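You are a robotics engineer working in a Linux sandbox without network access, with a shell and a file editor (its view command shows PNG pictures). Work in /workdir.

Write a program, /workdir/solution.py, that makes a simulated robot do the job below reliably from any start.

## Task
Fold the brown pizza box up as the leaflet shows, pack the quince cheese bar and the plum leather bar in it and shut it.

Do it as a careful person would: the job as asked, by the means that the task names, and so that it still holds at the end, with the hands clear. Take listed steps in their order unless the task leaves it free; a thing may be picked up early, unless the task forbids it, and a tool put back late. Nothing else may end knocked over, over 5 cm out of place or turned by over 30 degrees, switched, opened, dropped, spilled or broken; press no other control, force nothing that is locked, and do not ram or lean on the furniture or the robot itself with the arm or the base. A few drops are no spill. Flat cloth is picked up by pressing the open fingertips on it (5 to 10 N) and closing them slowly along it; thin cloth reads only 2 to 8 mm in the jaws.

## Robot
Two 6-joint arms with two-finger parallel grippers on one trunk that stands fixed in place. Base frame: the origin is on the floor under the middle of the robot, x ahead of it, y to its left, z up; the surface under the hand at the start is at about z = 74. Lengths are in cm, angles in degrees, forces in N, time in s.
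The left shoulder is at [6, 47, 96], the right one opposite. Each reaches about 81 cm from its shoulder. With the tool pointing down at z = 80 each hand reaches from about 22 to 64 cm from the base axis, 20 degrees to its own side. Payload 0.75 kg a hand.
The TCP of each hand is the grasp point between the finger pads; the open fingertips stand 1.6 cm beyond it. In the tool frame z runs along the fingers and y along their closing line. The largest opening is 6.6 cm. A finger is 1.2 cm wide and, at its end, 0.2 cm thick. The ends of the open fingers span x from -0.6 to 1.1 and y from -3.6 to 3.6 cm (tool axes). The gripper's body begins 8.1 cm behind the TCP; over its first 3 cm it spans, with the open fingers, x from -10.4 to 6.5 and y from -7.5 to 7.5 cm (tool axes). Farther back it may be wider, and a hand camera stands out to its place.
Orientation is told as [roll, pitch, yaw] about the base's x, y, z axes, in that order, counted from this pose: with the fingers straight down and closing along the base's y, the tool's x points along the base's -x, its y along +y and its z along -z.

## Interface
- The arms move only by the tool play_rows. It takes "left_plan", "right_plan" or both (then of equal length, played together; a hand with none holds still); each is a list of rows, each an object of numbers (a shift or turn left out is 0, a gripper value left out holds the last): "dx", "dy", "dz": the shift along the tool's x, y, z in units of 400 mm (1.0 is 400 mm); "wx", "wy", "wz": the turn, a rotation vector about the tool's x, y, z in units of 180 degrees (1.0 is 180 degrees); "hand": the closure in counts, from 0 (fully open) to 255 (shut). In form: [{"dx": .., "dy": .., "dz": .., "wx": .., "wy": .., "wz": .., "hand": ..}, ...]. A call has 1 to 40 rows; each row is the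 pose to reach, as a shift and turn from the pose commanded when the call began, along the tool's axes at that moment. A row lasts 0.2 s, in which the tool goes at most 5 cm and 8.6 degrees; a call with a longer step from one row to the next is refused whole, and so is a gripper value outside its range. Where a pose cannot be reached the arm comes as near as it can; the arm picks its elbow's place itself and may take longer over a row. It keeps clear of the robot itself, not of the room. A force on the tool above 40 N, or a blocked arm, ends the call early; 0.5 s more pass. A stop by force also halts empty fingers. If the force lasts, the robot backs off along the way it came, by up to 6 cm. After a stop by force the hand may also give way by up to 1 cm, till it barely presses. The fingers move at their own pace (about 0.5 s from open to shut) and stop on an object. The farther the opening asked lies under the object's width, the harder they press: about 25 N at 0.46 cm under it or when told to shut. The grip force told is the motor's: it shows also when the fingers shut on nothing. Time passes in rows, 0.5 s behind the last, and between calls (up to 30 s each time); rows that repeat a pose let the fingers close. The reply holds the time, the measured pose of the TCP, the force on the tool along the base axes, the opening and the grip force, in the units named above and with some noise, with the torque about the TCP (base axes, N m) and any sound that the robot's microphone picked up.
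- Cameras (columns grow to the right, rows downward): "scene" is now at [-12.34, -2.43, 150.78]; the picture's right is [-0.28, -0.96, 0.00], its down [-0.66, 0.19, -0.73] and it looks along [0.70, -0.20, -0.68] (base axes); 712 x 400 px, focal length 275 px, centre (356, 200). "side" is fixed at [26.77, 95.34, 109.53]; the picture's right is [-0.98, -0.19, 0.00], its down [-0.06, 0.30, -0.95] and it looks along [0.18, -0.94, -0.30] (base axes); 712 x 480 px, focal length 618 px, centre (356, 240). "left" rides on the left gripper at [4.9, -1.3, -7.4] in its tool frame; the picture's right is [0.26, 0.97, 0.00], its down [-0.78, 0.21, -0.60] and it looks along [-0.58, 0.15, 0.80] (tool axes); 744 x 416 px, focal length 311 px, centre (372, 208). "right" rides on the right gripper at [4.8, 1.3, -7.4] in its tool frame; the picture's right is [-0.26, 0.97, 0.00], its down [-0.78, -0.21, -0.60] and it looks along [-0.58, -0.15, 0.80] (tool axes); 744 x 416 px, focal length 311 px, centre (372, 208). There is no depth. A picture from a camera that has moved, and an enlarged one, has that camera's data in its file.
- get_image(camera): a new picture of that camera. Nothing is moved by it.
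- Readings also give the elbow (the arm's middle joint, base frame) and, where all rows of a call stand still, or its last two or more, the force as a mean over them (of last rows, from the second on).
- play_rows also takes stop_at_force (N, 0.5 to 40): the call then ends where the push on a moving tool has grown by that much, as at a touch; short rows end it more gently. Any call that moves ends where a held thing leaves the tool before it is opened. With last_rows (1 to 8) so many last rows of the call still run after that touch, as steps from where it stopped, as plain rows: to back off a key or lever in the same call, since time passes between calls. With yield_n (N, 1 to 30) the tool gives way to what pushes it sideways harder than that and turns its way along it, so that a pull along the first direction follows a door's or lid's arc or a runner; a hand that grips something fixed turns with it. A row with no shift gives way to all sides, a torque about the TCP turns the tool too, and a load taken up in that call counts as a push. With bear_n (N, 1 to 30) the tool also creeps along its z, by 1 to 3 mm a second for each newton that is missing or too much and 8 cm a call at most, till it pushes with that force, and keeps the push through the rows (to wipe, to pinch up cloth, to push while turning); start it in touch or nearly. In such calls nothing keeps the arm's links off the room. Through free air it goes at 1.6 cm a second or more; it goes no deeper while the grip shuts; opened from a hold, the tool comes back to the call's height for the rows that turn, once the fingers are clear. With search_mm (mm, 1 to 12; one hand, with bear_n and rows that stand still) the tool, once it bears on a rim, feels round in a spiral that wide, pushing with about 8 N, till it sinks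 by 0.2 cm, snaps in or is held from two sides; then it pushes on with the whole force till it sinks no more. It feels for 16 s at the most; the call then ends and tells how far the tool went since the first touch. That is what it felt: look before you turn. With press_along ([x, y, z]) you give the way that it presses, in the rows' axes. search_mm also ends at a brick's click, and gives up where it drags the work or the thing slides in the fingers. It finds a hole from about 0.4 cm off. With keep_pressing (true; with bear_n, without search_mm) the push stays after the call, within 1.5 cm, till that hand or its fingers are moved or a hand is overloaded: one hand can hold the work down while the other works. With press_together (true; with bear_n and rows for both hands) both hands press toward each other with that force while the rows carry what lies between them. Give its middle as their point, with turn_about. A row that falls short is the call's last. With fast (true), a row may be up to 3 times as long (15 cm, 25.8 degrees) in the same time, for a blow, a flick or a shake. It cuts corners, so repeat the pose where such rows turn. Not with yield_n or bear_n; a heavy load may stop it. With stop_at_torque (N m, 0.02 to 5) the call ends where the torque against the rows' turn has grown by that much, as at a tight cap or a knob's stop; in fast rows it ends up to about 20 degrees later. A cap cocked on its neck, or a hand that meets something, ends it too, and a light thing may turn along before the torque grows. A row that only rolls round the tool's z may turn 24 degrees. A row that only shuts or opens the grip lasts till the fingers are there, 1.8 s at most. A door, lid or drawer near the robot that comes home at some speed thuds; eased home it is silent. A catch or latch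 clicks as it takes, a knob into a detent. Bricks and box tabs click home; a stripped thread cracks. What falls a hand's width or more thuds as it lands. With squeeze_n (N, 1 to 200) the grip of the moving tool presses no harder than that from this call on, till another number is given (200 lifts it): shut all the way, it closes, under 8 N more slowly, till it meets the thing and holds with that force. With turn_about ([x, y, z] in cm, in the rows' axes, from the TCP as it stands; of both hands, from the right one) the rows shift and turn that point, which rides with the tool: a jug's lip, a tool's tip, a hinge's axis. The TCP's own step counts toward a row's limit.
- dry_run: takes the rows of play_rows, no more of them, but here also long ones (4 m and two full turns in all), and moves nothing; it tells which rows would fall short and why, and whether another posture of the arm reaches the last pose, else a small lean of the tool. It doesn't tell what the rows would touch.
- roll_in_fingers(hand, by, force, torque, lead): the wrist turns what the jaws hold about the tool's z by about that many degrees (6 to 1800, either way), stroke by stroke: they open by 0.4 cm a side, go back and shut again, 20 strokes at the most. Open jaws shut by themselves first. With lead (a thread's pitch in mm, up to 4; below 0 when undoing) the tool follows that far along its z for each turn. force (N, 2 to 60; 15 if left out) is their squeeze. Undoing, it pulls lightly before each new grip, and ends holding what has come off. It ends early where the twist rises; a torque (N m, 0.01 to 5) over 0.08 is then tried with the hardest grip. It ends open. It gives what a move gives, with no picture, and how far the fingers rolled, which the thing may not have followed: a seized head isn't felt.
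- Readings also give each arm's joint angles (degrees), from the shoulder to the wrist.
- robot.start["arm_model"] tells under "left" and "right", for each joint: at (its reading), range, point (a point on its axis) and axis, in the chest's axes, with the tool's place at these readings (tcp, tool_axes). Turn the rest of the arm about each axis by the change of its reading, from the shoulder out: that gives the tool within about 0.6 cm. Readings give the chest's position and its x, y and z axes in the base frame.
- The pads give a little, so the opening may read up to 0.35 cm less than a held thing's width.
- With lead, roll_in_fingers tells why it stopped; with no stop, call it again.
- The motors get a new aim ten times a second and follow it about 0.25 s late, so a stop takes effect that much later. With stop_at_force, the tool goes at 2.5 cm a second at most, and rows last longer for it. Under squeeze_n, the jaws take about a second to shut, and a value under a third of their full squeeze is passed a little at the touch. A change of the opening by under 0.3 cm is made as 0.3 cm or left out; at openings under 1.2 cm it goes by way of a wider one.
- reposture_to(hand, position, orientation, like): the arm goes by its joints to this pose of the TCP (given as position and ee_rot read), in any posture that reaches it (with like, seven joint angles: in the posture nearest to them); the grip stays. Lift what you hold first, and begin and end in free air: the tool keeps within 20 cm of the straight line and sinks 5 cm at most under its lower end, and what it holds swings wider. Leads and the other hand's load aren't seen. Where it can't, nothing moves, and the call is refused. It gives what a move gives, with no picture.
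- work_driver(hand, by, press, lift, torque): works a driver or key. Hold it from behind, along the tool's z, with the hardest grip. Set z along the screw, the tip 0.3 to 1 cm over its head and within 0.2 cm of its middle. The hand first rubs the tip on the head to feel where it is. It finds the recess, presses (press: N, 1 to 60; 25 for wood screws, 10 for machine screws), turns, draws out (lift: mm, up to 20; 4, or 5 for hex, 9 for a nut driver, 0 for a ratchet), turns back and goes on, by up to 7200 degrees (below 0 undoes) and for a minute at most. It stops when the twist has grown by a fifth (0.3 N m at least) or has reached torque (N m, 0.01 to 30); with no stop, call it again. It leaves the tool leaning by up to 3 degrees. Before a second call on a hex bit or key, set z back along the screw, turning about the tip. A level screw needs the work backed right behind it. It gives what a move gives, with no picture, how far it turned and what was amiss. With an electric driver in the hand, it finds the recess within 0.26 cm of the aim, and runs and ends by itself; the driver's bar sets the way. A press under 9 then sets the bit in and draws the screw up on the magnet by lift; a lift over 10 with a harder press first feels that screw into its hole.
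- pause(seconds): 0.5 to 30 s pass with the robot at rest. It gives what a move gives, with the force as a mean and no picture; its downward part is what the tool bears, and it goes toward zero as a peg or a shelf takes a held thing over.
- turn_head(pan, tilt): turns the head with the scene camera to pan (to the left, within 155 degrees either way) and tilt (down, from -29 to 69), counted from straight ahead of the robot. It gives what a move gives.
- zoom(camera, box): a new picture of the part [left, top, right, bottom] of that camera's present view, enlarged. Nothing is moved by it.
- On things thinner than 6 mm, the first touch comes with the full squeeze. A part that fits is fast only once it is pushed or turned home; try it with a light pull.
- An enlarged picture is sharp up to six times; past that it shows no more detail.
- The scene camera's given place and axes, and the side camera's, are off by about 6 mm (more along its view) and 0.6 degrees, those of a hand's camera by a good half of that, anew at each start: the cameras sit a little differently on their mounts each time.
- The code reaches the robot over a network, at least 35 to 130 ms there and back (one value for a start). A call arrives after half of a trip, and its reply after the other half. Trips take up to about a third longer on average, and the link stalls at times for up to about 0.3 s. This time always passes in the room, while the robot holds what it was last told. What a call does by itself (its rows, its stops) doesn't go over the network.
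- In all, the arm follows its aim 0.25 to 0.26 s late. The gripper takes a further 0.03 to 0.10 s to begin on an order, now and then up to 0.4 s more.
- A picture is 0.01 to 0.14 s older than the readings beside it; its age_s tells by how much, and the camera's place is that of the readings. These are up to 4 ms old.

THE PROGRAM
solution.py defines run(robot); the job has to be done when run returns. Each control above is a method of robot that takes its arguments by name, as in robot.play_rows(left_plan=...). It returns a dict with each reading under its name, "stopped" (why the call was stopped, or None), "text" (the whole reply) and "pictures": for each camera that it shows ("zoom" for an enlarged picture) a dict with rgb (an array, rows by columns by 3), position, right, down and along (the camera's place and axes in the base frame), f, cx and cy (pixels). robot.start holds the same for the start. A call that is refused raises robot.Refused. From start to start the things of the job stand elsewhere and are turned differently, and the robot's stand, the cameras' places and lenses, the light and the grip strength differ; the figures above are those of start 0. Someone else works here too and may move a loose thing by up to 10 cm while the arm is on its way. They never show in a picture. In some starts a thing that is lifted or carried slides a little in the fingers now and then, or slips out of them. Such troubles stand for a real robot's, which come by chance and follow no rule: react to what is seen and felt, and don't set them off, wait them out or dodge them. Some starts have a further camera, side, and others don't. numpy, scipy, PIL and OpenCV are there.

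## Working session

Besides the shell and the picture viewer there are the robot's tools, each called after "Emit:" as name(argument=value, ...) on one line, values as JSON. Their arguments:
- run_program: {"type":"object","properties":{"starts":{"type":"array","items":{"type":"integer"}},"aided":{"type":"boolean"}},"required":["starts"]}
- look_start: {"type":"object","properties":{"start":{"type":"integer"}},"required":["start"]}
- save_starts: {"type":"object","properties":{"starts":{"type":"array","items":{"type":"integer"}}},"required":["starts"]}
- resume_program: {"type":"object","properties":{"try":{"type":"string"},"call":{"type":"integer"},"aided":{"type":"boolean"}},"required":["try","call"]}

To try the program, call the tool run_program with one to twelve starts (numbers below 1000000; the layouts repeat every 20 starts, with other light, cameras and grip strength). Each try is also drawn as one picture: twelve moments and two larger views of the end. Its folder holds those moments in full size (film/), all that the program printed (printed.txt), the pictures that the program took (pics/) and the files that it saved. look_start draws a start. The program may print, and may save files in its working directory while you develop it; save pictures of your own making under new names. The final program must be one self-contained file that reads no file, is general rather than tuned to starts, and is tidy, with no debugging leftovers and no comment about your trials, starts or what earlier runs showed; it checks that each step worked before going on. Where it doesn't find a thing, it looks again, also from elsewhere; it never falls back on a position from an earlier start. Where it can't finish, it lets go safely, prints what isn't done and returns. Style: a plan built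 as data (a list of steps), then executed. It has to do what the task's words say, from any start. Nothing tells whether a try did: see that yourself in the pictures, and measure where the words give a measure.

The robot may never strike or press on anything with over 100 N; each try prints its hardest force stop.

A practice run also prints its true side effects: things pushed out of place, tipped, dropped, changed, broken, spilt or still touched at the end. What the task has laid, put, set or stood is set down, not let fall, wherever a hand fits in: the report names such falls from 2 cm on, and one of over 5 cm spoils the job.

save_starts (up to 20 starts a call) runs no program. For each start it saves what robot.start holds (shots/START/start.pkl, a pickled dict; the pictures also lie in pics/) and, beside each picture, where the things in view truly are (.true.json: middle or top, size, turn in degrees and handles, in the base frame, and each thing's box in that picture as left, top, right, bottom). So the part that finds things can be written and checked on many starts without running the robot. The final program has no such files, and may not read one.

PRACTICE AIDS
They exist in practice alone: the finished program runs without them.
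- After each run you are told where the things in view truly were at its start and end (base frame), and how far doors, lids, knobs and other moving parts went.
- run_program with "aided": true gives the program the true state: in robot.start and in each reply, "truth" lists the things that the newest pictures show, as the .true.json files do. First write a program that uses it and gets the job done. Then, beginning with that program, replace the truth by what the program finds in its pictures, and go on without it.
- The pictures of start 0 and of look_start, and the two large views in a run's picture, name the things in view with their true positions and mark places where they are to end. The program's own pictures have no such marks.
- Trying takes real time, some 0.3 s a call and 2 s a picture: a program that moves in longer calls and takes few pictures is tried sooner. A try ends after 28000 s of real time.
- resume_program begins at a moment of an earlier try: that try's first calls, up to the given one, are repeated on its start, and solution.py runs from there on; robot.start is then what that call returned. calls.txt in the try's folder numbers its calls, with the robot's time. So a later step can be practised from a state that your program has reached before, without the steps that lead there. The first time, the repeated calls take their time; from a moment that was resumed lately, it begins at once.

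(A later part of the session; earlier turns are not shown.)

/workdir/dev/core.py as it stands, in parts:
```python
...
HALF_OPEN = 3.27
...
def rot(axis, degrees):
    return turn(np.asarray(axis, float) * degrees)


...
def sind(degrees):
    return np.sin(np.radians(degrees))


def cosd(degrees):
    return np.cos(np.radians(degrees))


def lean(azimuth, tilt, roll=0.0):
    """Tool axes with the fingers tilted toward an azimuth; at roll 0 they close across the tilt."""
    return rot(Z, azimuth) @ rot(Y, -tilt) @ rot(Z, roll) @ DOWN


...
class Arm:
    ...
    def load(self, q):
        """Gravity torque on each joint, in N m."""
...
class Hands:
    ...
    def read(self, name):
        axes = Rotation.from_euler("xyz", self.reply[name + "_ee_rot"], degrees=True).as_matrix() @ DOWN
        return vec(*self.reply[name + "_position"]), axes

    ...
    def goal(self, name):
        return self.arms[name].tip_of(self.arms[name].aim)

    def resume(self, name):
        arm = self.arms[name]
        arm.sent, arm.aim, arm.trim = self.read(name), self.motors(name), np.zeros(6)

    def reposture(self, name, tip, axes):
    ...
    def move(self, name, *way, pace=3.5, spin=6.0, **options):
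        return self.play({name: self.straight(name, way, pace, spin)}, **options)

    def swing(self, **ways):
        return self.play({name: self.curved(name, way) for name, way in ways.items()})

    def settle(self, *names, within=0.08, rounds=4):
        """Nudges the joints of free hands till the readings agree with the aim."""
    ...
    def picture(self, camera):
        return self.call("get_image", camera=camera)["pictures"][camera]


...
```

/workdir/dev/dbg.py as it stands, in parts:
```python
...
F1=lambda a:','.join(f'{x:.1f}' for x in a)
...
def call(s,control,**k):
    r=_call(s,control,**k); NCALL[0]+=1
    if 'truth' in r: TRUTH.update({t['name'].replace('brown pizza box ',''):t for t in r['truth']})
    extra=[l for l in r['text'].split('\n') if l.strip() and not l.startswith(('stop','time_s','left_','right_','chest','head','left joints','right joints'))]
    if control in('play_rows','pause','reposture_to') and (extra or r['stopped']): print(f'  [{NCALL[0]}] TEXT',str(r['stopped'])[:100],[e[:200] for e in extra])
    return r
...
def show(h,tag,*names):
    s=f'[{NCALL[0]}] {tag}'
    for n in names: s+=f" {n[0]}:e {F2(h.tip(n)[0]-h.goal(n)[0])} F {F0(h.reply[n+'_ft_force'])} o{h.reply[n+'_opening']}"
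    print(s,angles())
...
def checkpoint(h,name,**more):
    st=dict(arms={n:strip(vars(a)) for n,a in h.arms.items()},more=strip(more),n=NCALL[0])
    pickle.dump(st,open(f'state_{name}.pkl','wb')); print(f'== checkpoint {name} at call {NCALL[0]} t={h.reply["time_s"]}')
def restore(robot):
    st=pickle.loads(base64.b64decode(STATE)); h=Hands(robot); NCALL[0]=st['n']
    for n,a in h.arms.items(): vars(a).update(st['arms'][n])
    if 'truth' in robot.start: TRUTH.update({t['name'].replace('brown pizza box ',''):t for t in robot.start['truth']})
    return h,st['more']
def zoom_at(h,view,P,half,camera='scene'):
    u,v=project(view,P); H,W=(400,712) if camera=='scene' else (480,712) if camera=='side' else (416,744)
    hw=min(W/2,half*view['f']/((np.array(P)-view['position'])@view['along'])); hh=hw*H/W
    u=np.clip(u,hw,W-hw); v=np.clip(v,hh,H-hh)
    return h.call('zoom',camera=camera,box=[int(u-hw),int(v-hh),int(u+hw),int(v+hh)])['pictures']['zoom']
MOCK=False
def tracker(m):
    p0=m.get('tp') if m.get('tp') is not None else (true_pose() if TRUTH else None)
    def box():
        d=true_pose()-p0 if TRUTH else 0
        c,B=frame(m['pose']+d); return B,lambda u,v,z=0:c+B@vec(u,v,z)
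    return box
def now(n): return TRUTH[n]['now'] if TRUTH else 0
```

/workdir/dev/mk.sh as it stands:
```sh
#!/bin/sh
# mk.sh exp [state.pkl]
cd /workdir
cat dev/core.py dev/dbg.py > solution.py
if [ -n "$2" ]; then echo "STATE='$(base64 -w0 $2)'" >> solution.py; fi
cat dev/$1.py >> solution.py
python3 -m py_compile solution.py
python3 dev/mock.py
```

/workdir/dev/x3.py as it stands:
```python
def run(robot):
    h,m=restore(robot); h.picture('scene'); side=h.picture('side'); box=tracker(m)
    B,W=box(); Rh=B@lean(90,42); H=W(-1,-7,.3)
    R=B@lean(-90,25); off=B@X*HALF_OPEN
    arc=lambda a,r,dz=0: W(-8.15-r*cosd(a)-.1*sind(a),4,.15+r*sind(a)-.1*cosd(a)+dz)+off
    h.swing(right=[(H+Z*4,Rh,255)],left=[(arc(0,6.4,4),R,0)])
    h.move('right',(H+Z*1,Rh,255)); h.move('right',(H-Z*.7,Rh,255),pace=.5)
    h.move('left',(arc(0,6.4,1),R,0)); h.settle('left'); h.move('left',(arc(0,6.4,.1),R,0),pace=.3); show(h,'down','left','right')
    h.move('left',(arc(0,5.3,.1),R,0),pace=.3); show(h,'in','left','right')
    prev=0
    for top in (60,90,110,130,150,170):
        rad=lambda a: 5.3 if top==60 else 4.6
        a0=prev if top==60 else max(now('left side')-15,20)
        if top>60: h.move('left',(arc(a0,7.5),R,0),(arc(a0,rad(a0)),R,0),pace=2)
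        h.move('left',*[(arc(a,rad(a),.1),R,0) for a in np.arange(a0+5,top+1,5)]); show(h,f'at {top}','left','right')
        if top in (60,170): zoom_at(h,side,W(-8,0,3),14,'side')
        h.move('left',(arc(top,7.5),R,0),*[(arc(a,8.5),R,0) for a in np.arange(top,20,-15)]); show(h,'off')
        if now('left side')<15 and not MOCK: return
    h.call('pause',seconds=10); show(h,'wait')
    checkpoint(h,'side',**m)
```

```bash
cd /workdir && python3 - <<'E'
s=open('dev/x3.py').read()
s=s.replace("R=B@lean(-90,25); off=B@X*HALF_OPEN","R=B@rot(Y,-8)@lean(-90,25); off=B@rot(Y,-8)@X*HALF_OPEN+Z*.2")
s=s.replace("H=W(-1,-7,.3)","H=W(-1,-7,.6)")
s=s.replace("""    h.move('left',(arc(0,6.4,1),R,0)); h.settle('left'); h.move('left',(arc(0,6.4,.1),R,0),pace=.3)""","""    B,W=box()
    h.move('left',(arc(0,6.4,1),R,0)); h.settle('left'); h.move('left',(arc(0,6.4,-.1),R,0),pace=.3)""")
s=s.replace("arc(0,5.3,.1)","arc(0,5.3,-.1)").replace("(arc(a,rad(a),.1),R,0)","(arc(a,rad(a),-.1),R,0)")
open('dev/x3.py','w').write(s)
E
sh dev/mk.sh x3 runs/011_start0/state_cal.pkl
```

```text
mock ok
```

Emit:
resume_program(try="011_start0", call=43, aided=true)

```text
start 0: the program ran to its end; ended at 97 s after 15 calls; force stops 0; side effects: sweets box is still touched; picture: runs/017_start0/film.png
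truly, at the start (base frame, cm): brown pizza box middle [42.2, 10.4, 74.1], turned -10.0 degrees; quince cheese bar middle [37.3, -24.0, 74.8], turned -64.0 degrees; brown pizza box inside top [42.2, 10.5, 74.3], turned -10.0 degrees; plum leather bar middle [63.2, -18.3, 74.8], turned -99.0 degrees; brown pizza box left front ear middle [29.3, 1.3, 74.1], turned to -0.0 degrees (shut 90.0, open 0.0); brown pizza box left side middle [31.3, 12.3, 74.1], turned to -0.0 degrees (shut 90.0, open 0.0); brown pizza box inner wall middle [39.0, -7.4, 74.1], turned to -0.0 degrees (shut 90.0, open 0.0); brown pizza box front wall middle [40.1, -1.0, 74.1], turned to -0.0 degrees (shut 90.0, open 0.0); brown pizza box wall top middle [39.5, -4.2, 74.1], turned to -0.0 degrees (shut 90.0, open 0.0); brown pizza box left back ear middle [33.3, 23.4, 74.1], turned to 0.0 degrees (shut 90.0, open 0.0); brown pizza box back wall middle [44.2, 21.8, 74.1], turned to -0.0 degrees (shut 90.0, open 0.0); brown pizza box right front ear middle [51.0, -2.7, 74.1], turned to -0.0 degrees (shut 90.0, open 0.0); brown pizza box right side middle [53.1, 8.4, 74.1], turned to -0.0 degrees (shut 90.0, open 0.0); brown pizza box left lid wing middle [36.5, 34.8, 74.1], turned to 0.0 degrees (shut 90.0, open 0.0); brown pizza box right back ear middle [55.0, 19.5, 74.1], turned to 0.0 degrees (shut 90.0, open 0.0)
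truly, at the end (base frame, cm): brown pizza box middle [42.4, 10.8, 74.1], turned -10.0 degrees; quince cheese bar middle [37.3, -24.0, 74.8], turned -64.0 degrees; brown pizza box inside top [42.4, 10.9, 74.3], turned -10.0 degrees; plum leather bar middle [63.2, -18.3, 74.8], turned -99.0 degrees; brown pizza box front wall middle [40.4, -0.6, 74.2], turned to 0.0 degrees (shut 90.0, open 0.0); brown pizza box wall top middle [39.8, -3.8, 74.2], turned to -0.0 degrees (shut 90.0, open 0.0); brown pizza box left side middle [31.5, 12.7, 74.2], turned to 0.0 degrees (shut 90.0, open 0.0); brown pizza box left back ear middle [33.5, 23.8, 74.2], turned to 0.0 degrees (shut 90.0, open 0.0); brown pizza box inner wall middle [39.2, -7.0, 74.2], turned to -0.0 degrees (shut 90.0, open 0.0); brown pizza box left front ear middle [29.5, 1.6, 74.2], turned to 0.0 degrees (shut 90.0, open 0.0); brown pizza box right front ear middle [51.3, -2.3, 74.2], turned to 0.0 degrees (shut 90.0, open 0.0); brown pizza box right side middle [53.3, 8.8, 74.2], turned to 0.0 degrees (shut 90.0, open 0.0); brown pizza box back wall middle [44.4, 22.2, 74.1], turned to -0.0 degrees (shut 90.0, open 0.0); brown pizza box left lid wing middle [36.6, 35.2, 74.2], turned to 0.0 degrees (shut 90.0, open 0.0); brown pizza box right back ear middle [55.3, 19.9, 74.2], turned to 0.0 degrees (shut 90.0, open 0.0); brown pizza box lid middle [46.4, 33.0, 74.1], turned to 0.0 degrees (shut 90.0, open 0.0)
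truly, parts that move: brown pizza box left front ear turns from 90 (shut) to 0 (open) degrees: -0 at the start, -0 to -0 on the way, 0 at the end; brown pizza box left side turns from 90 (shut) to 0 (open) degrees: -0 at the start, -0 to -0 on the way, 0 at the end; brown pizza box inner wall turns from 90 (shut) to 0 (open) degrees: -0 at the start, -0 to -0 on the way, -0 at the end; brown pizza box front wall turns from 90 (shut) to 0 (open) degrees: -0 at the start, -0 to -0 on the way, 0 at the end; brown pizza box wall top turns from 90 (shut) to 0 (open) degrees: -0 at the start, -0 to -0 on the way, -0 at the end; brown pizza box left back ear turns from 90 (shut) to 0 (open) degrees: 0 at the start, 0 to 0 on the way, 0 at the end; brown pizza box back wall turns from 90 (shut) to 0 (open) degrees: -0 at the start, -0 to -0 on the way, -0 at the end; brown pizza box right front ear turns from 90 (shut) to 0 (open) degrees: -0 at the start, -0 to -0 on the way, 0 at the end
[54] down l:e 0.01,-0.03,0.09 F -6,9,18 o6.6 r:e 0.36,0.34,0.76 F -4,-6,10 o0.0 |  @42.4,10.7,74.1 -10 t0
[55] in l:e -1.05,0.15,0.00 F -18,17,22 o6.6 r:e 0.38,0.33,0.76 F -4,-6,9 o0.0 |  @42.4,10.7,74.1 -10 t0
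[56] at 60 l:e -0.11,0.01,-0.11 F -8,6,2 o6.6 r:e 0.35,0.38,0.77 F -6,-6,9 o0.0 |  @42.4,10.8,74.1 -10 t0
[58] off |  @42.4,10.8,74.1 -10 t0
```

```bash
cd /workdir
cat > dev/x3.py <<'E'
def run(robot):
    h,m=restore(robot); h.picture('scene'); side=h.picture('side'); box=tracker(m)
    for k,top in enumerate((40,50)):
        B,W=box(); dep=.6
        R=B@rot(Y,-2.6 if k==0 else 0)@lean(-90,10); P=W(-10.85,0,.15 if k==0 else .3)
        h.swing(left=[(P+Z*4,R,0)]); h.move('left',(P+Z*.6,R,0),pace=2); h.settle('left')
        h.move('left',(P-Z*dep,R,0),pace=.3)
        piv=W(-7.9,0,.3)
        h.move('left',*[(P-Z*dep,R,120)]*2,squeeze_n=6)
        h.move('left',*[(piv+rot(B@Y,a)@(P-piv)-Z*dep,rot(B@Y,a)@R,None) for a in np.arange(5,top+1,5)],spin=3); show(h,f'rot {top}','left')
        h.move('left',*[(h.goal('left')[0]+Z*.5,None,0)]*3); h.move('left',(h.goal('left')[0]+Z*5,None,0)); show(h,'up','left')
    B,W=box(); Rh=B@lean(90,35); H=W(1,-7,.55)
    R=B@lean(-90,25); off=B@X*HALF_OPEN
    arc=lambda a,r,dz=0: W(-8.15-r*cosd(a)-.15*sind(a),4,.15+r*sind(a)-.15*cosd(a)+dz)+off
    h.swing(right=[(H+Z*4,Rh,255)],left=[(arc(0,7,6),R,0)])
    h.move('right',(H+Z*1,Rh,255)); h.move('right',(H-Z*.7,Rh,255),pace=.5)
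    for top in (75,90,110,130,150,170):
        B,W=box()
        a0=now('left side') if not MOCK else 30
        h.move('left',(arc(a0-10,7.5),R,0),(arc(a0-10,5.6),R,0),pace=2)
        h.move('left',*[(arc(a,min(5.6,5.6-(a-60)*.03)),R,0) for a in np.arange(a0-5,top+1,5)]); show(h,f'at {top}','left','right')
        if top in (90,170): zoom_at(h,side,W(-8,0,3),14,'side')
        h.move('left',*[(arc(a,5),R,0) for a in np.arange(top,a0,-10)],(arc(a0,8),R,0)); show(h,'off')
        if now('left side')<15 and not MOCK: return
    h.call('pause',seconds=10); show(h,'wait')
    checkpoint(h,'side',**m)
E
sh dev/mk.sh x3 runs/011_start0/state_cal.pkl
```

```text
mock ok
```

Emit:
resume_program(try="011_start0", call=43, aided=true)

```text
start 0: the program ran to its end; ended at 134 s after 30 calls; force stops 1, the hardest at 42 N; side effects: sweets box is still touched; picture: runs/018_start0/film.png
truly, at the start (base frame, cm): brown pizza box middle [42.2, 10.4, 74.1], turned -10.0 degrees; quince cheese bar middle [37.3, -24.0, 74.8], turned -64.0 degrees; brown pizza box inside top [42.2, 10.5, 74.3], turned -10.0 degrees; plum leather bar middle [63.2, -18.3, 74.8], turned -99.0 degrees; brown pizza box left front ear middle [29.3, 1.3, 74.1], turned to -0.0 degrees (shut 90.0, open 0.0); brown pizza box left side middle [31.3, 12.3, 74.1], turned to -0.0 degrees (shut 90.0, open 0.0); brown pizza box inner wall middle [39.0, -7.4, 74.1], turned to -0.0 degrees (shut 90.0, open 0.0); brown pizza box front wall middle [40.1, -1.0, 74.1], turned to -0.0 degrees (shut 90.0, open 0.0); brown pizza box wall top middle [39.5, -4.2, 74.1], turned to -0.0 degrees (shut 90.0, open 0.0); brown pizza box left back ear middle [33.3, 23.4, 74.1], turned to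 0.0 degrees (shut 90.0, open 0.0); brown pizza box back wall middle [44.2, 21.8, 74.1], turned to -0.0 degrees (shut 90.0, open 0.0); brown pizza box right front ear middle [51.0, -2.7, 74.1], turned to -0.0 degrees (shut 90.0, open 0.0); brown pizza box right side middle [53.1, 8.4, 74.1], turned to -0.0 degrees (shut 90.0, open 0.0); brown pizza box left lid wing middle [36.5, 34.8, 74.1], turned to 0.0 degrees (shut 90.0, open 0.0); brown pizza box right back ear middle [55.0, 19.5, 74.1], turned to 0.0 degrees (shut 90.0, open 0.0)
truly, at the end (base frame, cm): brown pizza box middle [43.1, 10.1, 74.2], turned -13.0 degrees; quince cheese bar middle [37.3, -24.0, 74.8], turned -64.0 degrees; brown pizza box inside top [43.1, 10.3, 74.3], turned -13.0 degrees; plum leather bar middle [63.2, -18.3, 74.8], turned -99.0 degrees; brown pizza box front wall middle [40.6, -1.2, 74.2], turned to 0.2 degrees (shut 90.0, open 0.0); brown pizza box left side middle [32.3, 12.5, 74.2], turned to -0.0 degrees (shut 90.0, open 0.0); brown pizza box wall top middle [39.8, -4.4, 74.2], turned to 0.3 degrees (shut 90.0, open 0.0); brown pizza box left back ear middle [34.8, 23.5, 74.2], turned to 0.2 degrees (shut 90.0, open 0.0); brown pizza box inner wall middle [39.1, -7.5, 74.2], turned to 0.2 degrees (shut 90.0, open 0.0); brown pizza box right front ear middle [51.4, -3.3, 74.2], turned to 0.8 degrees (shut 90.0, open 0.0); brown pizza box left front ear middle [29.8, 1.5, 74.2], turned to 1.2 degrees (shut 90.0, open 0.0); brown pizza box right side middle [53.9, 7.7, 74.2], turned to 0.1 degrees (shut 90.0, open 0.0); brown pizza box back wall middle [45.6, 21.4, 74.2], turned to -0.0 degrees (shut 90.0, open 0.0); brown pizza box left lid wing middle [38.4, 34.7, 74.2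], turned to 0.0 degrees (shut 90.0, open 0.0); brown pizza box right back ear middle [56.3, 18.7, 74.2], turned to 0.9 degrees (shut 90.0, open 0.0); brown pizza box lid middle [48.0, 32.2, 74.2], turned to 0.0 degrees (shut 90.0, open 0.0)
truly, parts that move: brown pizza box left front ear turns from 90 (shut) to 0 (open) degrees: -0 at the start, -0 to 1.3 on the way, 1.2 at the end; brown pizza box left side turns from 90 (shut) to 0 (open) degrees: -0 at the start, -0 to 0.5 on the way, -0 at the end; brown pizza box inner wall turns from 90 (shut) to 0 (open) degrees: -0 at the start, -0 to 0.2 on the way, 0.2 at the end; brown pizza box front wall turns from 90 (shut) to 0 (open) degrees: -0 at the start, -0 to 0.7 on the way, 0.2 at the end; brown pizza box wall top turns from 90 (shut) to 0 (open) degrees: -0 at the start, -0 to 0.3 on the way, 0.3 at the end; brown pizza box left back ear turns from 90 (shut) to 0 (open) degrees: 0 at the start, 0 to 0.2 on the way, 0.2 at the end; brown pizza box back wall turns from 90 (shut) to 0 (open) degrees: -0 at the start, -0.2 to -0 on the way, -0 at the end; brown pizza box right front ear turns from 90 (shut) to 0 (open) degrees: -0 at the start, -0 to 0.8 on the way, 0.8 at the end
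[54] rot 40 l:e 0.09,-0.01,0.10 F -9,7,6 o3.48 |  @41.3,10.5,74.1 -11 t0
[56] up l:e 0.07,-0.07,-0.02 F 6,-6,-6 o6.59 |  @42.0,10.2,74.2 -11 t0
[65] rot 50 l:e 0.02,0.05,-0.02 F -13,11,5 o3.41 |  @41.0,10.3,74.2 -12 t0
[67] up l:e 0.03,-0.03,0.03 F 15,-12,-7 o6.6 | FW=1 LFE=1 RBE=1 RFE=1 @41.9,10.3,74.2 -13 t0
  [71] TEXT stopped in row 5 (left hand): the force on the tool passed its limit at 42 N (the readings are from  []
[72] at 75 l:e -0.12,0.16,0.67 F -7,6,3 o6.6 r:e 0.47,-0.01,0.76 F 2,1,-1 o0.0 | LFE=1 RBE=1 RFE=1 @43.1,10.1,74.2 -13 t0
[73] off | LFE=1 RBE=1 RFE=1 @43.1,10.1,74.2 -13 t0
```

```bash
cd /workdir && python3 - <<'E'
s=open('dev/x3.py').read()
s=s.replace("rot(Y,-2.6 if k==0 else 0)@lean(-90,10); P=W(-10.85,0,.15 if k==0 else .3)","rot(Y,-3.5 if k==0 else 0)@lean(-90,10); P=W(-11.15 if k==0 else -10.85,0,.15 if k==0 else .3)")
s=s.replace("""for a in np.arange(5,top+1,5)],spin=3)""","""for a in np.arange(.5,7,.5)]); show(h,'begun','left')
        h.move('left',*[(piv+rot(B@Y,a)@(P-piv)-Z*dep,rot(B@Y,a)@R,None) for a in np.arange(10,top+1,5)],spin=3)""")
s=s.replace("show(h,'up','left')","show(h,'up','left')\n        if now('left side')<8 and not MOCK: return")
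open('dev/x3.py','w').write(s)
E
sh dev/mk.sh x3 runs/011_start0/state_cal.pkl
```

```text
mock ok
```

Emit:
resume_program(try="011_start0", call=43, aided=true)

```text
start 0: the program ran to its end; ended at 102 s after 13 calls; force stops 0; side effects: none; picture: runs/019_start0/film.png
truly, at the start (base frame, cm): brown pizza box middle [42.2, 10.4, 74.1], turned -10.0 degrees; quince cheese bar middle [37.3, -24.0, 74.8], turned -64.0 degrees; brown pizza box inside top [42.2, 10.5, 74.3], turned -10.0 degrees; plum leather bar middle [63.2, -18.3, 74.8], turned -99.0 degrees; brown pizza box left front ear middle [29.3, 1.3, 74.1], turned to -0.0 degrees (shut 90.0, open 0.0); brown pizza box left side middle [31.3, 12.3, 74.1], turned to -0.0 degrees (shut 90.0, open 0.0); brown pizza box inner wall middle [39.0, -7.4, 74.1], turned to -0.0 degrees (shut 90.0, open 0.0); brown pizza box front wall middle [40.1, -1.0, 74.1], turned to -0.0 degrees (shut 90.0, open 0.0); brown pizza box wall top middle [39.5, -4.2, 74.1], turned to -0.0 degrees (shut 90.0, open 0.0); brown pizza box left back ear middle [33.3, 23.4, 74.1], turned to 0.0 degrees (shut 90.0, open 0.0); brown pizza box back wall middle [44.2, 21.8, 74.1], turned to -0.0 degrees (shut 90.0, open 0.0); brown pizza box right front ear middle [51.0, -2.7, 74.1], turned to -0.0 degrees (shut 90.0, open 0.0); brown pizza box right side middle [53.1, 8.4, 74.1], turned to -0.0 degrees (shut 90.0, open 0.0); brown pizza box left lid wing middle [36.5, 34.8, 74.1], turned to 0.0 degrees (shut 90.0, open 0.0); brown pizza box right back ear middle [55.0, 19.5, 74.1], turned to 0.0 degrees (shut 90.0, open 0.0)
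truly, at the end (base frame, cm): brown pizza box middle [42.6, 10.0, 74.2], turned -11.0 degrees; quince cheese bar middle [37.3, -24.0, 74.8], turned -64.0 degrees; brown pizza box inside top [42.6, 10.2, 74.3], turned -11.0 degrees; plum leather bar middle [63.2, -18.3, 74.8], turned -99.0 degrees; brown pizza box left side middle [31.8, 12.1, 74.5], turned to 7.7 degrees (shut 90.0, open 0.0); brown pizza box left back ear middle [33.9, 23.2, 74.5], turned to 0.0 degrees (shut 90.0, open 0.0); brown pizza box left front ear middle [29.7, 1.0, 74.5], turned to 0.0 degrees (shut 90.0, open 0.0); brown pizza box back wall middle [44.8, 21.4, 74.1], turned to -0.0 degrees (shut 90.0, open 0.0); brown pizza box front wall middle [40.4, -1.3, 74.2], turned to 0.0 degrees (shut 90.0, open 0.0); brown pizza box wall top middle [39.8, -4.5, 74.2], turned to 0.0 degrees (shut 90.0, open 0.0); brown pizza box inner wall middle [39.2, -7.7, 74.2], turned to 0.0 degrees (shut 90.0, open 0.0); brown pizza box right side middle [53.5, 8.0, 74.1], turned to -0.0 degrees (shut 90.0, open 0.0); brown pizza box left lid wing middle [37.1, 34.5, 74.2], turned to 0.0 degrees (shut 90.0, open 0.0); brown pizza box right back ear middle [55.6, 19.0, 74.2], turned to 0.0 degrees (shut 90.0, open 0.0); brown pizza box right front ear middle [51.3, -3.1, 74.2], turned to 0.0 degrees (shut 90.0, open 0.0); brown pizza box lid middle [46.9, 32.3, 74.1], turned to 0.0 degrees (shut 90.0, open 0.0)
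truly, parts that move: brown pizza box left front ear turns from 90 (shut) to 0 (open) degrees: -0 at the start, -0 to -0 on the way, 0 at the end; brown pizza box left side turns from 90 (shut) to 0 (open) degrees: -0 at the start, -0 to 9.7 on the way, 7.7 at the end; brown pizza box inner wall turns from 90 (shut) to 0 (open) degrees: -0 at the start, -0 to -0 on the way, 0 at the end; brown pizza box front wall turns from 90 (shut) to 0 (open) degrees: -0 at the start, -0 to -0 on the way, 0 at the end; brown pizza box wall top turns from 90 (shut) to 0 (open) degrees: -0 at the start, -0 to -0 on the way, 0 at the end; brown pizza box left back ear turns from 90 (shut) to 0 (open) degrees: 0 at the start, 0 to 0 on the way, 0 at the end; brown pizza box back wall turns from 90 (shut) to 0 (open) degrees: -0 at the start, -0 to -0 on the way, -0 at the end; brown pizza box right front ear turns from 90 (shut) to 0 (open) degrees: -0 at the start, -0 to -0 on the way, 0 at the end
[53] begun l:e 0.33,-0.27,0.57 F -8,10,15 o5.76 | LS=5 @42.3,10.2,74.1 -10 t0
[54] rot 40 l:e 0.08,-0.03,-0.00 F -8,7,3 o3.65 | LS=10 @41.7,10.5,74.2 -11 t0
[56] up l:e 0.07,0.02,-0.09 F 0,-0,-7 o6.6 | LS=8 @42.6,10.0,74.2 -11 t0
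```

```bash
cd /workdir && python3 - <<'E'
import pickle,numpy as np
st=pickle.load(open('runs/011_start0/state_cal.pkl','rb')); st['more']['tp']=np.array([42.17,10.37,-10.28]); pickle.dump(st,open('runs/011_start0/state_cal.pkl','wb'))
E
sed -n '66,72p' runs/015_start0/calls.txt; cat > dev/x4.py <<'E'
def run(robot):
    h,m=restore(robot); h.picture('scene'); side=h.picture('side'); box=tracker(m)
    B,W=box(); Rh=B@lean(90,35); H=W(1,-7,.55)
    R=B@lean(-90,25); off=B@X*HALF_OPEN
    arc=lambda a,r,dz=0: W(-8.15-r*cosd(a)-.15*sind(a),4,.15+r*sind(a)-.15*cosd(a)+dz)+off
    h.resume('left'); h.reposture('left',arc(0,7,12),R)
    h.swing(right=[(H+Z*4,Rh,255)],left=[(arc(20,7.5,4),R,0)])
    h.move('right',(H+Z*1,Rh,255)); h.move('right',(H-Z*.7,Rh,255),pace=.5)
    for top in (75,90,110,130,150,170):
        B,W=box()
        a0=now('left side') if not MOCK else 30
        h.move('left',(arc(a0-8,7.5),R,0),(arc(a0-8,5.7),R,0),pace=2)
        h.move('left',*[(arc(a,np.clip(5.7-(a-40)*.025,4.5,5.7)),R,0) for a in np.arange(a0-5,top+1,5)]); show(h,f'at {top}','left','right')
        if top in (90,170): zoom_at(h,side,W(-8,0,3),14,'side')
        h.move('left',*[(arc(a,5),R,0) for a in np.arange(top,a0,-10)],(arc(a0,8),R,0)); show(h,'off')
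        if now('left side')<15 and not MOCK: return
    h.call('pause',seconds=10); show(h,'wait')
    checkpoint(h,'side',**m)
E
sh dev/mk.sh x4 runs/011_start0/state_cal.pkl
```

```text
66 118.9 s play_rows
67 121.5 s play_rows
68 121.5 s zoom
69 122.7 s play_rows
70 123.7 s play_rows
71 125.9 s play_rows
72 127.1 s play_rows

mock ok
```

Emit:
resume_program(try="015_start0", call=70, aided=true)

```text
start 0: the program ran to its end; ended at 195 s after 27 calls; force stops 0; side effects: sweets box is still touched; picture: runs/020_start0/film.png
truly, at the start (base frame, cm): brown pizza box middle [42.2, 10.4, 74.1], turned -10.0 degrees; quince cheese bar middle [37.3, -24.0, 74.8], turned -64.0 degrees; brown pizza box inside top [42.2, 10.5, 74.3], turned -10.0 degrees; plum leather bar middle [63.2, -18.3, 74.8], turned -99.0 degrees; brown pizza box left front ear middle [29.3, 1.3, 74.1], turned to -0.0 degrees (shut 90.0, open 0.0); brown pizza box left side middle [31.3, 12.3, 74.1], turned to -0.0 degrees (shut 90.0, open 0.0); brown pizza box inner wall middle [39.0, -7.4, 74.1], turned to -0.0 degrees (shut 90.0, open 0.0); brown pizza box front wall middle [40.1, -1.0, 74.1], turned to -0.0 degrees (shut 90.0, open 0.0); brown pizza box wall top middle [39.5, -4.2, 74.1], turned to -0.0 degrees (shut 90.0, open 0.0); brown pizza box left back ear middle [33.3, 23.4, 74.1], turned to 0.0 degrees (shut 90.0, open 0.0); brown pizza box back wall middle [44.2, 21.8, 74.1], turned to -0.0 degrees (shut 90.0, open 0.0); brown pizza box right front ear middle [51.0, -2.7, 74.1], turned to -0.0 degrees (shut 90.0, open 0.0); brown pizza box right side middle [53.1, 8.4, 74.1], turned to -0.0 degrees (shut 90.0, open 0.0); brown pizza box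 left lid wing middle [36.5, 34.8, 74.1], turned to 0.0 degrees (shut 90.0, open 0.0); brown pizza box right back ear middle [55.0, 19.5, 74.1], turned to 0.0 degrees (shut 90.0, open 0.0)
truly, at the end (base frame, cm): brown pizza box middle [42.7, 10.6, 74.1], turned -10.0 degrees; quince cheese bar middle [37.3, -24.0, 74.8], turned -64.0 degrees; brown pizza box inside top [42.7, 10.8, 74.3], turned -10.0 degrees; plum leather bar middle [63.2, -18.3, 74.8], turned -99.0 degrees; brown pizza box front wall middle [40.7, -0.8, 74.2], turned to 0.6 degrees (shut 90.0, open 0.0); brown pizza box left side middle [32.0, 12.5, 75.2], turned to 20.9 degrees (shut 90.0, open 0.0); brown pizza box wall top middle [40.2, -4.0, 74.2], turned to 0.2 degrees (shut 90.0, open 0.0); brown pizza box left back ear middle [33.9, 23.6, 75.2], turned to -0.0 degrees (shut 90.0, open 0.0); brown pizza box inner wall middle [39.6, -7.1, 74.3], turned to 0.2 degrees (shut 90.0, open 0.0); brown pizza box right front ear middle [51.7, -2.4, 74.2], turned to 0.3 degrees (shut 90.0, open 0.0); brown pizza box left front ear middle [30.1, 1.4, 75.2], turned to 0.0 degrees (shut 90.0, open 0.0); brown pizza box right side middle [53.6, 8.7, 74.2], turned to 0.2 degrees (shut 90.0, open 0.0); brown pizza box back wall middle [44.7, 22.0, 74.2], turned to 0.0 degrees (shut 90.0, open 0.0); brown pizza box left lid wing middle [36.8, 35.0, 74.2], turned to 0.2 degrees (shut 90.0, open 0.0); brown pizza box right back ear middle [55.5, 19.8, 74.2], turned to 0.4 degrees (shut 90.0, open 0.0); brown pizza box lid middle [46.6, 32.9, 74.2], turned to -0.0 degrees (shut 90.0, open 0.0)
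truly, parts that move: brown pizza box left front ear turns from 90 (shut) to 0 (open) degrees: -0 at the start, -0 to -0 on the way, 0 at the end; brown pizza box left side turns from 90 (shut) to 0 (open) degrees: -0 at the start, -0 to 62.6 on the way, 20.9 at the end; brown pizza box inner wall turns from 90 (shut) to 0 (open) degrees: -0 at the start, -0 to 0.2 on the way, 0.2 at the end; brown pizza box front wall turns from 90 (shut) to 0 (open) degrees: -0 at the start, -0 to 0.6 on the way, 0.6 at the end; brown pizza box wall top turns from 90 (shut) to 0 (open) degrees: -0 at the start, -0 to 0.2 on the way, 0.2 at the end; brown pizza box left back ear turns from 90 (shut) to 0 (open) degrees: 0 at the start, 0 to 0 on the way, -0 at the end; brown pizza box back wall turns from 90 (shut) to 0 (open) degrees: -0 at the start, -0 to -0 on the way, 0 at the end; brown pizza box right front ear turns from 90 (shut) to 0 (open) degrees: -0 at the start, -0 to 0.3 on the way, 0.3 at the end
[51] at 75 l:e -0.04,0.02,0.01 F -8,4,3 o6.57 r:e 0.08,0.35,0.75 F -7,-8,9 o0.0 | LS=29 @42.6,10.5,74.1 -10 t0
[52] off | LS=24 @42.6,10.5,74.1 -10 t0
[54] at 90 l:e -0.03,0.13,0.02 F -9,5,3 o6.57 r:e 0.13,0.38,0.76 F -4,-6,9 o0.0 | LS=24 @42.7,10.5,74.1 -10 t0
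[56] off | LS=21 @42.7,10.5,74.1 -10 t0
[58] at 110 l:e -0.02,0.07,0.07 F -10,5,3 o6.57 r:e 0.15,0.42,0.75 F -3,-5,8 o0.0 | LS=21 @42.7,10.6,74.1 -10 t0
[59] off | LS=21 @42.7,10.6,74.1 -10 t0
[61] at 130 l:e -0.11,0.03,0.07 F -10,5,3 o6.57 r:e 0.16,0.45,0.75 F -3,-5,8 o0.0 | LS=21 @42.7,10.6,74.1 -10 t0
[62] off | LS=21 @42.7,10.6,74.1 -10 t0
[64] at 150 l:e -0.09,0.09,0.14 F -9,5,4 o6.57 r:e 0.18,0.46,0.75 F -1,-4,8 o0.0 | LS=28 @42.7,10.6,74.1 -10 t0
[65] off | LS=21 @42.7,10.6,74.1 -10 t0
[67] at 170 l:e -0.06,-0.01,0.12 F -6,4,4 o6.57 r:e 0.19,0.49,0.77 F -1,-3,8 o0.0 | LS=21 @42.7,10.6,74.1 -10 t0
[69] off | LS=21 @42.7,10.6,74.1 -10 t0
[70] wait | LS=21 @42.7,10.6,74.1 -10 t0
== checkpoint side at call 70 t=195.4
```

```bash
cd /workdir && python3 - <<'E'
s=open('dev/x4.py').read()
a=s.index("    for top in"); b=s.index("    h.call('pause',seconds=10)")
s=s[:a]+'''    pt=lambda a,r=5.4: arc(a,r,-1.2 if a<60 else -1.2+.0*a) if a<=90 else arc(a,4.2)
    for top in (75,90,110,130,150,170):
        B,W=box()
        a0=now('left side') if not MOCK else 30
        h.move('left',(pt(a0,7.5)+Z*2,R,0),(pt(a0,7.)-Z*.5,R,0),(pt(a0),R,0),pace=2)
        h.move('left',*[(pt(a),R,0) for a in np.arange(a0+5,top+4,5)]); show(h,f'at {top}','left','right')
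        if top in (90,170): zoom_at(h,side,W(-8,0,3),14,'side')
        h.move('left',*[(pt(a,6),R,0) for a in np.arange(top,a0,-10)],(pt(a0,7.5),R,0)); show(h,'off')
        if now('left side')<30 and not MOCK: return
'''+s[b:]
open('dev/x4.py','w').write(s)
E
sh dev/mk.sh x4 runs/011_start0/state_cal.pkl
```

```text
mock ok
```

Emit:
resume_program(try="015_start0", call=70, aided=true)

```text
start 0: the program ran to its end; ended at 138 s after 9 calls; force stops 0; side effects: sweets box is still touched; picture: runs/021_start0/film.png
truly, at the start (base frame, cm): brown pizza box middle [42.2, 10.4, 74.1], turned -10.0 degrees; quince cheese bar middle [37.3, -24.0, 74.8], turned -64.0 degrees; brown pizza box inside top [42.2, 10.5, 74.3], turned -10.0 degrees; plum leather bar middle [63.2, -18.3, 74.8], turned -99.0 degrees; brown pizza box left front ear middle [29.3, 1.3, 74.1], turned to -0.0 degrees (shut 90.0, open 0.0); brown pizza box left side middle [31.3, 12.3, 74.1], turned to -0.0 degrees (shut 90.0, open 0.0); brown pizza box inner wall middle [39.0, -7.4, 74.1], turned to -0.0 degrees (shut 90.0, open 0.0); brown pizza box front wall middle [40.1, -1.0, 74.1], turned to -0.0 degrees (shut 90.0, open 0.0); brown pizza box wall top middle [39.5, -4.2, 74.1], turned to -0.0 degrees (shut 90.0, open 0.0); brown pizza box left back ear middle [33.3, 23.4, 74.1], turned to 0.0 degrees (shut 90.0, open 0.0); brown pizza box back wall middle [44.2, 21.8, 74.1], turned to -0.0 degrees (shut 90.0, open 0.0); brown pizza box right front ear middle [51.0, -2.7, 74.1], turned to -0.0 degrees (shut 90.0, open 0.0); brown pizza box right side middle [53.1, 8.4, 74.1], turned to -0.0 degrees (shut 90.0, open 0.0); brown pizza box left lid wing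 middle [36.5, 34.8, 74.1], turned to 0.0 degrees (shut 90.0, open 0.0); brown pizza box right back ear middle [55.0, 19.5, 74.1], turned to 0.0 degrees (shut 90.0, open 0.0)
truly, at the end (base frame, cm): brown pizza box middle [44.0, 10.0, 74.1], turned -14.0 degrees; quince cheese bar middle [37.3, -24.0, 74.8], turned -64.0 degrees; brown pizza box inside top [44.0, 10.1, 74.3], turned -14.0 degrees; plum leather bar middle [63.2, -18.3, 74.8], turned -99.0 degrees; brown pizza box front wall middle [41.2, -1.3, 74.2], turned to 0.8 degrees (shut 90.0, open 0.0); brown pizza box left side middle [33.6, 12.5, 75.5], turned to 28.4 degrees (shut 90.0, open 0.0); brown pizza box wall top middle [40.4, -4.4, 74.2], turned to 0.2 degrees (shut 90.0, open 0.0); brown pizza box left back ear middle [36.3, 23.5, 75.5], turned to -0.0 degrees (shut 90.0, open 0.0); brown pizza box inner wall middle [39.7, -7.5, 74.3], turned to 0.2 degrees (shut 90.0, open 0.0); brown pizza box right front ear middle [52.0, -3.6, 74.2], turned to 1.3 degrees (shut 90.0, open 0.0); brown pizza box left front ear middle [30.9, 1.6, 75.5], turned to 0.1 degrees (shut 90.0, open 0.0); brown pizza box right side middle [54.7, 7.3, 74.2], turned to 0.2 degrees (shut 90.0, open 0.0); brown pizza box back wall middle [46.7, 21.2, 74.2], turned to 0.0 degrees (shut 90.0, open 0.0); brown pizza box left lid wing middle [39.8, 34.7, 74.2], turned to 0.2 degrees (shut 90.0, open 0.0); brown pizza box right back ear middle [57.4, 18.3, 74.2], turned to 0.4 degrees (shut 90.0, open 0.0); brown pizza box lid middle [49.4, 32.0, 74.2], turned to -0.0 degrees (shut 90.0, open 0.0)
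truly, parts that move: brown pizza box left front ear turns from 90 (shut) to 0 (open) degrees: -0 at the start, -0 to 0.1 on the way, 0.1 at the end; brown pizza box left side turns from 90 (shut) to 0 (open) degrees: -0 at the start, -0 to 55.4 on the way, 28.4 at the end; brown pizza box inner wall turns from 90 (shut) to 0 (open) degrees: -0 at the start, -0 to 0.2 on the way, 0.2 at the end; brown pizza box front wall turns from 90 (shut) to 0 (open) degrees: -0 at the start, -0 to 1.9 on the way, 0.8 at the end; brown pizza box wall top turns from 90 (shut) to 0 (open) degrees: -0 at the start, -0 to 0.2 on the way, 0.2 at the end; brown pizza box left back ear turns from 90 (shut) to 0 (open) degrees: 0 at the start, 0 to 0 on the way, -0 at the end; brown pizza box back wall turns from 90 (shut) to 0 (open) degrees: -0 at the start, -2.2 to -0 on the way, 0 at the end; brown pizza box right front ear turns from 90 (shut) to 0 (open) degrees: -0 at the start, -0 to 1.8 on the way, 1.3 at the end
[51] at 75 l:e -0.30,0.21,-0.21 F -11,8,2 o6.6 r:e 0.75,-0.03,0.82 F -5,-6,7 o0.0 | BW=-2 FW=2 LS=55 L=-1 RFE=2 @43.9,10.0,74.4 -14 t2
[52] off | FW=1 LS=28 RFE=1 @44.0,10.0,74.1 -14 t0
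```

```bash
cd /workdir
cat > dev/x5.py <<'E'
def stroke_path(th0,L,top,w0=6.1,phimax=52):
    "inner tip d inside hinge; returns d, list of (phi,w,theta)"
    ex=lambda th:(L*cosd(th)+.15*sind(th),L*sind(th)-.15*cosd(th)-.15)
    s=ex(th0)[1]; d=w0+.088*s-ex(th0)[0]; out=[]
    for th in np.arange(th0,top,4.):
        a,b=ex(th); D=np.hypot(a+d,b)
        if D<s+.4: break
        phi=np.degrees(np.arctan2(b,a+d)-np.arcsin(s/D))
        if phi>phimax: break
        out.append((phi,np.sqrt(D*D-s*s)-.088*s,th))
    return d,out
def run(robot):
    h,m=restore(robot); h.picture('scene'); side=h.picture('side'); box=tracker(m)
    B,W=box(); R=B@lean(-90,10)
    h.resume('left'); h.reposture('left',W(-10,0,14),R)
    for k in range(3):
        B,W=box(); R=B@lean(-90,10); th0=now('left side') if not MOCK else (28,45,60)[k]
        d,path=stroke_path(th0,5.8,140,5.9); dep=.7
        I=W(-8.15+d,0,.3); P=I-B@X*HALF_OPEN
        h.move('left',(P+Z*6,R,0),(P+Z*.6,R,0),pace=2); h.move('left',(P-Z*dep,R,0),pace=.4)
        h.move('left',*[(I-B@X*3.05-Z*dep,R,255)]*2,squeeze_n=6); show(h,f'closed d={d:.1f}','left')
        for part in np.array_split(np.array(path),3):
            h.move('left',*[(I-rot(B@Y,phi)@B@X*w/2-Z*dep,rot(B@Y,phi)@R,None) for phi,w,th in part],spin=3); show(h,f'to {F1(part[-1])}','left')
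        zoom_at(h,side,W(-8,0,3),14,'side')
        g=h.goal('left')[0]
        h.move('left',(g+Z*1.5,None,0),(g+Z*3,None,0),(g+Z*3,None,0)); h.move('left',(W(-9,0,8),R,0)); show(h,'up','left')
        if now('left side')>55: break
    checkpoint(h,'side',**m)
E
sh dev/mk.sh x5 runs/011_start0/state_cal.pkl
```

```text
[59] to 15.9,5.2,69.0 l:e -0.08,0.13,-0.49 F 1,-2,0 o0.0 | 
[60] to 33.9,4.0,97.0 l:e -0.11,0.14,-0.55 F 1,-2,0 o0.0 | 

  File "solution.py", line 559, in run
    h.move('left',*[(I-rot(B@Y,phi)@B@X*w/2-Z*dep,rot(B@Y,phi)@R,None) for phi,w,th in part],spin=3); show(h,f'to {F1(part[-1])}','left')
  File "solution.py", line 245, in move
    return self.play({name: self.straight(name, way, pace, spin)}, **options)
  File "solution.py", line 202, in straight
    q = arm.motors_at(tip0 + (tip - tip0) * t, axes0 @ turn(swing * t), q)
  File "solution.py", line 133, in motors_at
    raise Failed(f"the {self.name} hand does not reach {np.round(tip, 1)}")
Failed: the left hand does not reach [35.2 12.  74.6]
```

```bash
cd /workdir && sed -i 's/lean(-90,10)/lean(-90,22)/g; s/I=W(-8.15+d,0,.3)/I=W(-8.15+d,3,.45)/' dev/x5.py && sh dev/mk.sh x5 runs/011_start0/state_cal.pkl
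```

```text
mock ok
```

Emit:
resume_program(try="015_start0", call=70, aided=true)

```text
start 0: the program ran to its end; ended at 159 s after 21 calls; force stops 0; side effects: none; picture: runs/022_start0/film.png
truly, at the start (base frame, cm): brown pizza box middle [42.2, 10.4, 74.1], turned -10.0 degrees; quince cheese bar middle [37.3, -24.0, 74.8], turned -64.0 degrees; brown pizza box inside top [42.2, 10.5, 74.3], turned -10.0 degrees; plum leather bar middle [63.2, -18.3, 74.8], turned -99.0 degrees; brown pizza box left front ear middle [29.3, 1.3, 74.1], turned to -0.0 degrees (shut 90.0, open 0.0); brown pizza box left side middle [31.3, 12.3, 74.1], turned to -0.0 degrees (shut 90.0, open 0.0); brown pizza box inner wall middle [39.0, -7.4, 74.1], turned to -0.0 degrees (shut 90.0, open 0.0); brown pizza box front wall middle [40.1, -1.0, 74.1], turned to -0.0 degrees (shut 90.0, open 0.0); brown pizza box wall top middle [39.5, -4.2, 74.1], turned to -0.0 degrees (shut 90.0, open 0.0); brown pizza box left back ear middle [33.3, 23.4, 74.1], turned to 0.0 degrees (shut 90.0, open 0.0); brown pizza box back wall middle [44.2, 21.8, 74.1], turned to -0.0 degrees (shut 90.0, open 0.0); brown pizza box right front ear middle [51.0, -2.7, 74.1], turned to -0.0 degrees (shut 90.0, open 0.0); brown pizza box right side middle [53.1, 8.4, 74.1], turned to -0.0 degrees (shut 90.0, open 0.0); brown pizza box left lid wing middle [36.5, 34.8, 74.1], turned to 0.0 degrees (shut 90.0, open 0.0); brown pizza box right back ear middle [55.0, 19.5, 74.1], turned to 0.0 degrees (shut 90.0, open 0.0)
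truly, at the end (base frame, cm): brown pizza box middle [45.0, 9.7, 74.2], turned -9.0 degrees; quince cheese bar middle [37.3, -24.0, 74.8], turned -64.0 degrees; brown pizza box inside top [45.0, 9.9, 74.3], turned -9.0 degrees; plum leather bar middle [63.2, -18.3, 74.8], turned -99.0 degrees; brown pizza box left side middle [35.3, 11.3, 76.6], turned to 56.2 degrees (shut 90.0, open 0.0); brown pizza box left back ear middle [37.1, 22.4, 76.6], turned to -0.1 degrees (shut 90.0, open 0.0); brown pizza box left front ear middle [33.5, 0.2, 76.6], turned to 0.0 degrees (shut 90.0, open 0.0); brown pizza box back wall middle [46.8, 21.1, 74.1], turned to -0.0 degrees (shut 90.0, open 0.0); brown pizza box front wall middle [43.1, -1.7, 74.2], turned to 0.1 degrees (shut 90.0, open 0.0); brown pizza box wall top middle [42.6, -4.9, 74.2], turned to 0.4 degrees (shut 90.0, open 0.0); brown pizza box inner wall middle [42.1, -8.1, 74.2], turned to 0.3 degrees (shut 90.0, open 0.0); brown pizza box right side middle [55.9, 7.9, 74.2], turned to 0.1 degrees (shut 90.0, open 0.0); brown pizza box left lid wing middle [38.8, 34.0, 74.2], turned to 0.2 degrees (shut 90.0, open 0.0); brown pizza box right back ear middle [57.7, 19.1, 74.2], turned to 0.3 degrees (shut 90.0, open 0.0); brown pizza box right front ear middle [54.1, -3.2, 74.2], turned to 0.8 degrees (shut 90.0, open 0.0); brown pizza box lid middle [48.6, 32.0, 74.2], turned to 0.0 degrees (shut 90.0, open 0.0)
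truly, parts that move: brown pizza box left front ear turns from 90 (shut) to 0 (open) degrees: -0 at the start, -0 to -0 on the way, 0 at the end; brown pizza box left side turns from 90 (shut) to 0 (open) degrees: -0 at the start, -0 to 115.2 on the way, 56.2 at the end; brown pizza box inner wall turns from 90 (shut) to 0 (open) degrees: -0 at the start, -0 to 0.3 on the way, 0.3 at the end; brown pizza box front wall turns from 90 (shut) to 0 (open) degrees: -0 at the start, -0 to 1 on the way, 0.1 at the end; brown pizza box wall top turns from 90 (shut) to 0 (open) degrees: -0 at the start, -0 to 0.4 on the way, 0.4 at the end; brown pizza box left back ear turns from 90 (shut) to 0 (open) degrees: 0 at the start, -0.1 to 0 on the way, -0.1 at the end; brown pizza box back wall turns from 90 (shut) to 0 (open) degrees: -0 at the start, -2.8 to -0 on the way, -0 at the end; brown pizza box right front ear turns from 90 (shut) to 0 (open) degrees: -0 at the start, -0 to 1 on the way, 0.8 at the end
[49] closed d=0.9 l:e 0.46,-0.21,0.70 F -6,6,15 o5.62 | LS=28 @42.8,9.9,74.1 -10 t0
[50] to 13.6,5.7,43.9 l:e 0.36,-0.27,0.71 F -8,6,14 o5.38 | LS=44 @42.8,9.9,74.1 -10 t0
[51] to 30.9,5.4,63.9 l:e 0.09,-0.30,0.72 F -7,5,11 o4.71 | LS=60 @43.0,9.8,74.1 -10 t0
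[52] to 48.7,5.1,83.9 l:e 0.06,-0.31,0.77 F -10,7,12 o4.6 | LS=79 @43.0,9.8,74.1 -10 t0
[55] up l:e -0.01,-0.06,0.08 F 10,-9,-6 o6.6 | LS=38 RFE=1 @43.8,10.1,74.2 -10 t0
[58] closed d=1.5 l:e 0.49,-0.21,0.71 F -4,4,12 o5.43 | LS=42 RFE=1 @43.9,9.9,74.1 -9 t0
[59] to 15.1,5.5,57.7 l:e 0.30,-0.25,0.53 F -8,6,9 o3.31 | LS=68 RFE=1 @44.2,9.9,74.1 -9 t0
[60] to 33.4,4.9,81.7 l:e 0.05,-0.24,0.32 F -10,5,6 o2.83 | LS=90 RFE=1 @44.2,9.9,74.1 -9 t0
[61] to 49.1,4.2,101.7 l:e 0.08,-0.14,0.31 F -13,7,7 o1.99 | LS=114 RFE=1 @44.0,10.0,74.1 -9 t0
[64] up l:e -0.01,-0.02,0.04 F 9,-8,-6 o6.6 | LS=56 RFE=1 @45.0,9.7,74.2 -9 t0
== checkpoint side at call 64 t=159.0
```

```bash
cd /workdir
tail -2 runs/022_start0/calls.txt; cat > dev/x6.py <<'E'
def run(robot):
    h,m=restore(robot); h.picture('scene'); side=h.picture('side'); box=tracker(m)
    B,W=box(); R=B@lean(-90,22)
    # force needed: inner tip on the base, close in steps
    P=W(-8.15+2.4-HALF_OPEN,3,.45); dep=.7
    h.move('left',(P+Z*6,R,0),(P+Z*.6,R,0),pace=2); h.move('left',(P-Z*dep,R,0),pace=.4)
    for cl in (30,50,70,90,110,130,150):
        w=6.6*(1-cl/255)+.3
        h.move('left',*[(P-Z*dep+B@X*(6.6-w)/2,R,cl)]*3,squeeze_n=200); show(h,f'cl {cl} f={h.reply["left_finger_force"]}','left')
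    h.move('left',*[(P-Z*dep,R,0)]*3);h.move('left',(P+Z*8,R,0)); show(h,'up')
    B,W=box(); Rh=B@lean(90,40); H=W(1.5,-2,.55)
    R=B@lean(-90,25,180)
    arc=lambda a,r,dz=0: W(-8.15-r*cosd(a)-.35*sind(a),2,.15+r*sind(a)-.35*cosd(a)+dz)
    h.swing(left=[(arc(50,7,6),R,255)])
    h.swing(right=[(H+Z*6-B@Y*4,Rh,0)])
    h.move('right',(H+Z*1,Rh,0)); h.move('right',(H-Z*.9,Rh,0),pace=.5)
    for top in (130,150,165,180):
        B,W=box()
        a0=now('left side') if not MOCK else 56
        h.move('left',(arc(a0-20,7.5),R,255),(arc(a0-20,4.5),R,255),pace=2)
        h.move('left',*[(arc(a,4.5),R,255) for a in np.arange(a0-15,top+4,5)]); show(h,f'at {top}','left','right')
        if top in (180,): zoom_at(h,side,W(-8,0,3),14,'side')
        h.move('left',*[(arc(a,4.5),R,255) for a in np.arange(top,a0-20,-10)],(arc(a0-20,7.5),R,255)); show(h,'off')
    h.call('pause',seconds=10); show(h,'wait')
    checkpoint(h,'side',**m)
E
sh dev/mk.sh x6 runs/022_start0/state_side.pkl
```

```text
90 156.6 s play_rows
91 159.0 s play_rows

mock ok
```

```bash
cd /workdir && sed -i 's/H=W(1.5,-2,.55)/H=W(3,-3,.55)/' dev/x6.py && sh dev/mk.sh x6 runs/022_start0/state_side.pkl
```

```text
mock ok
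```

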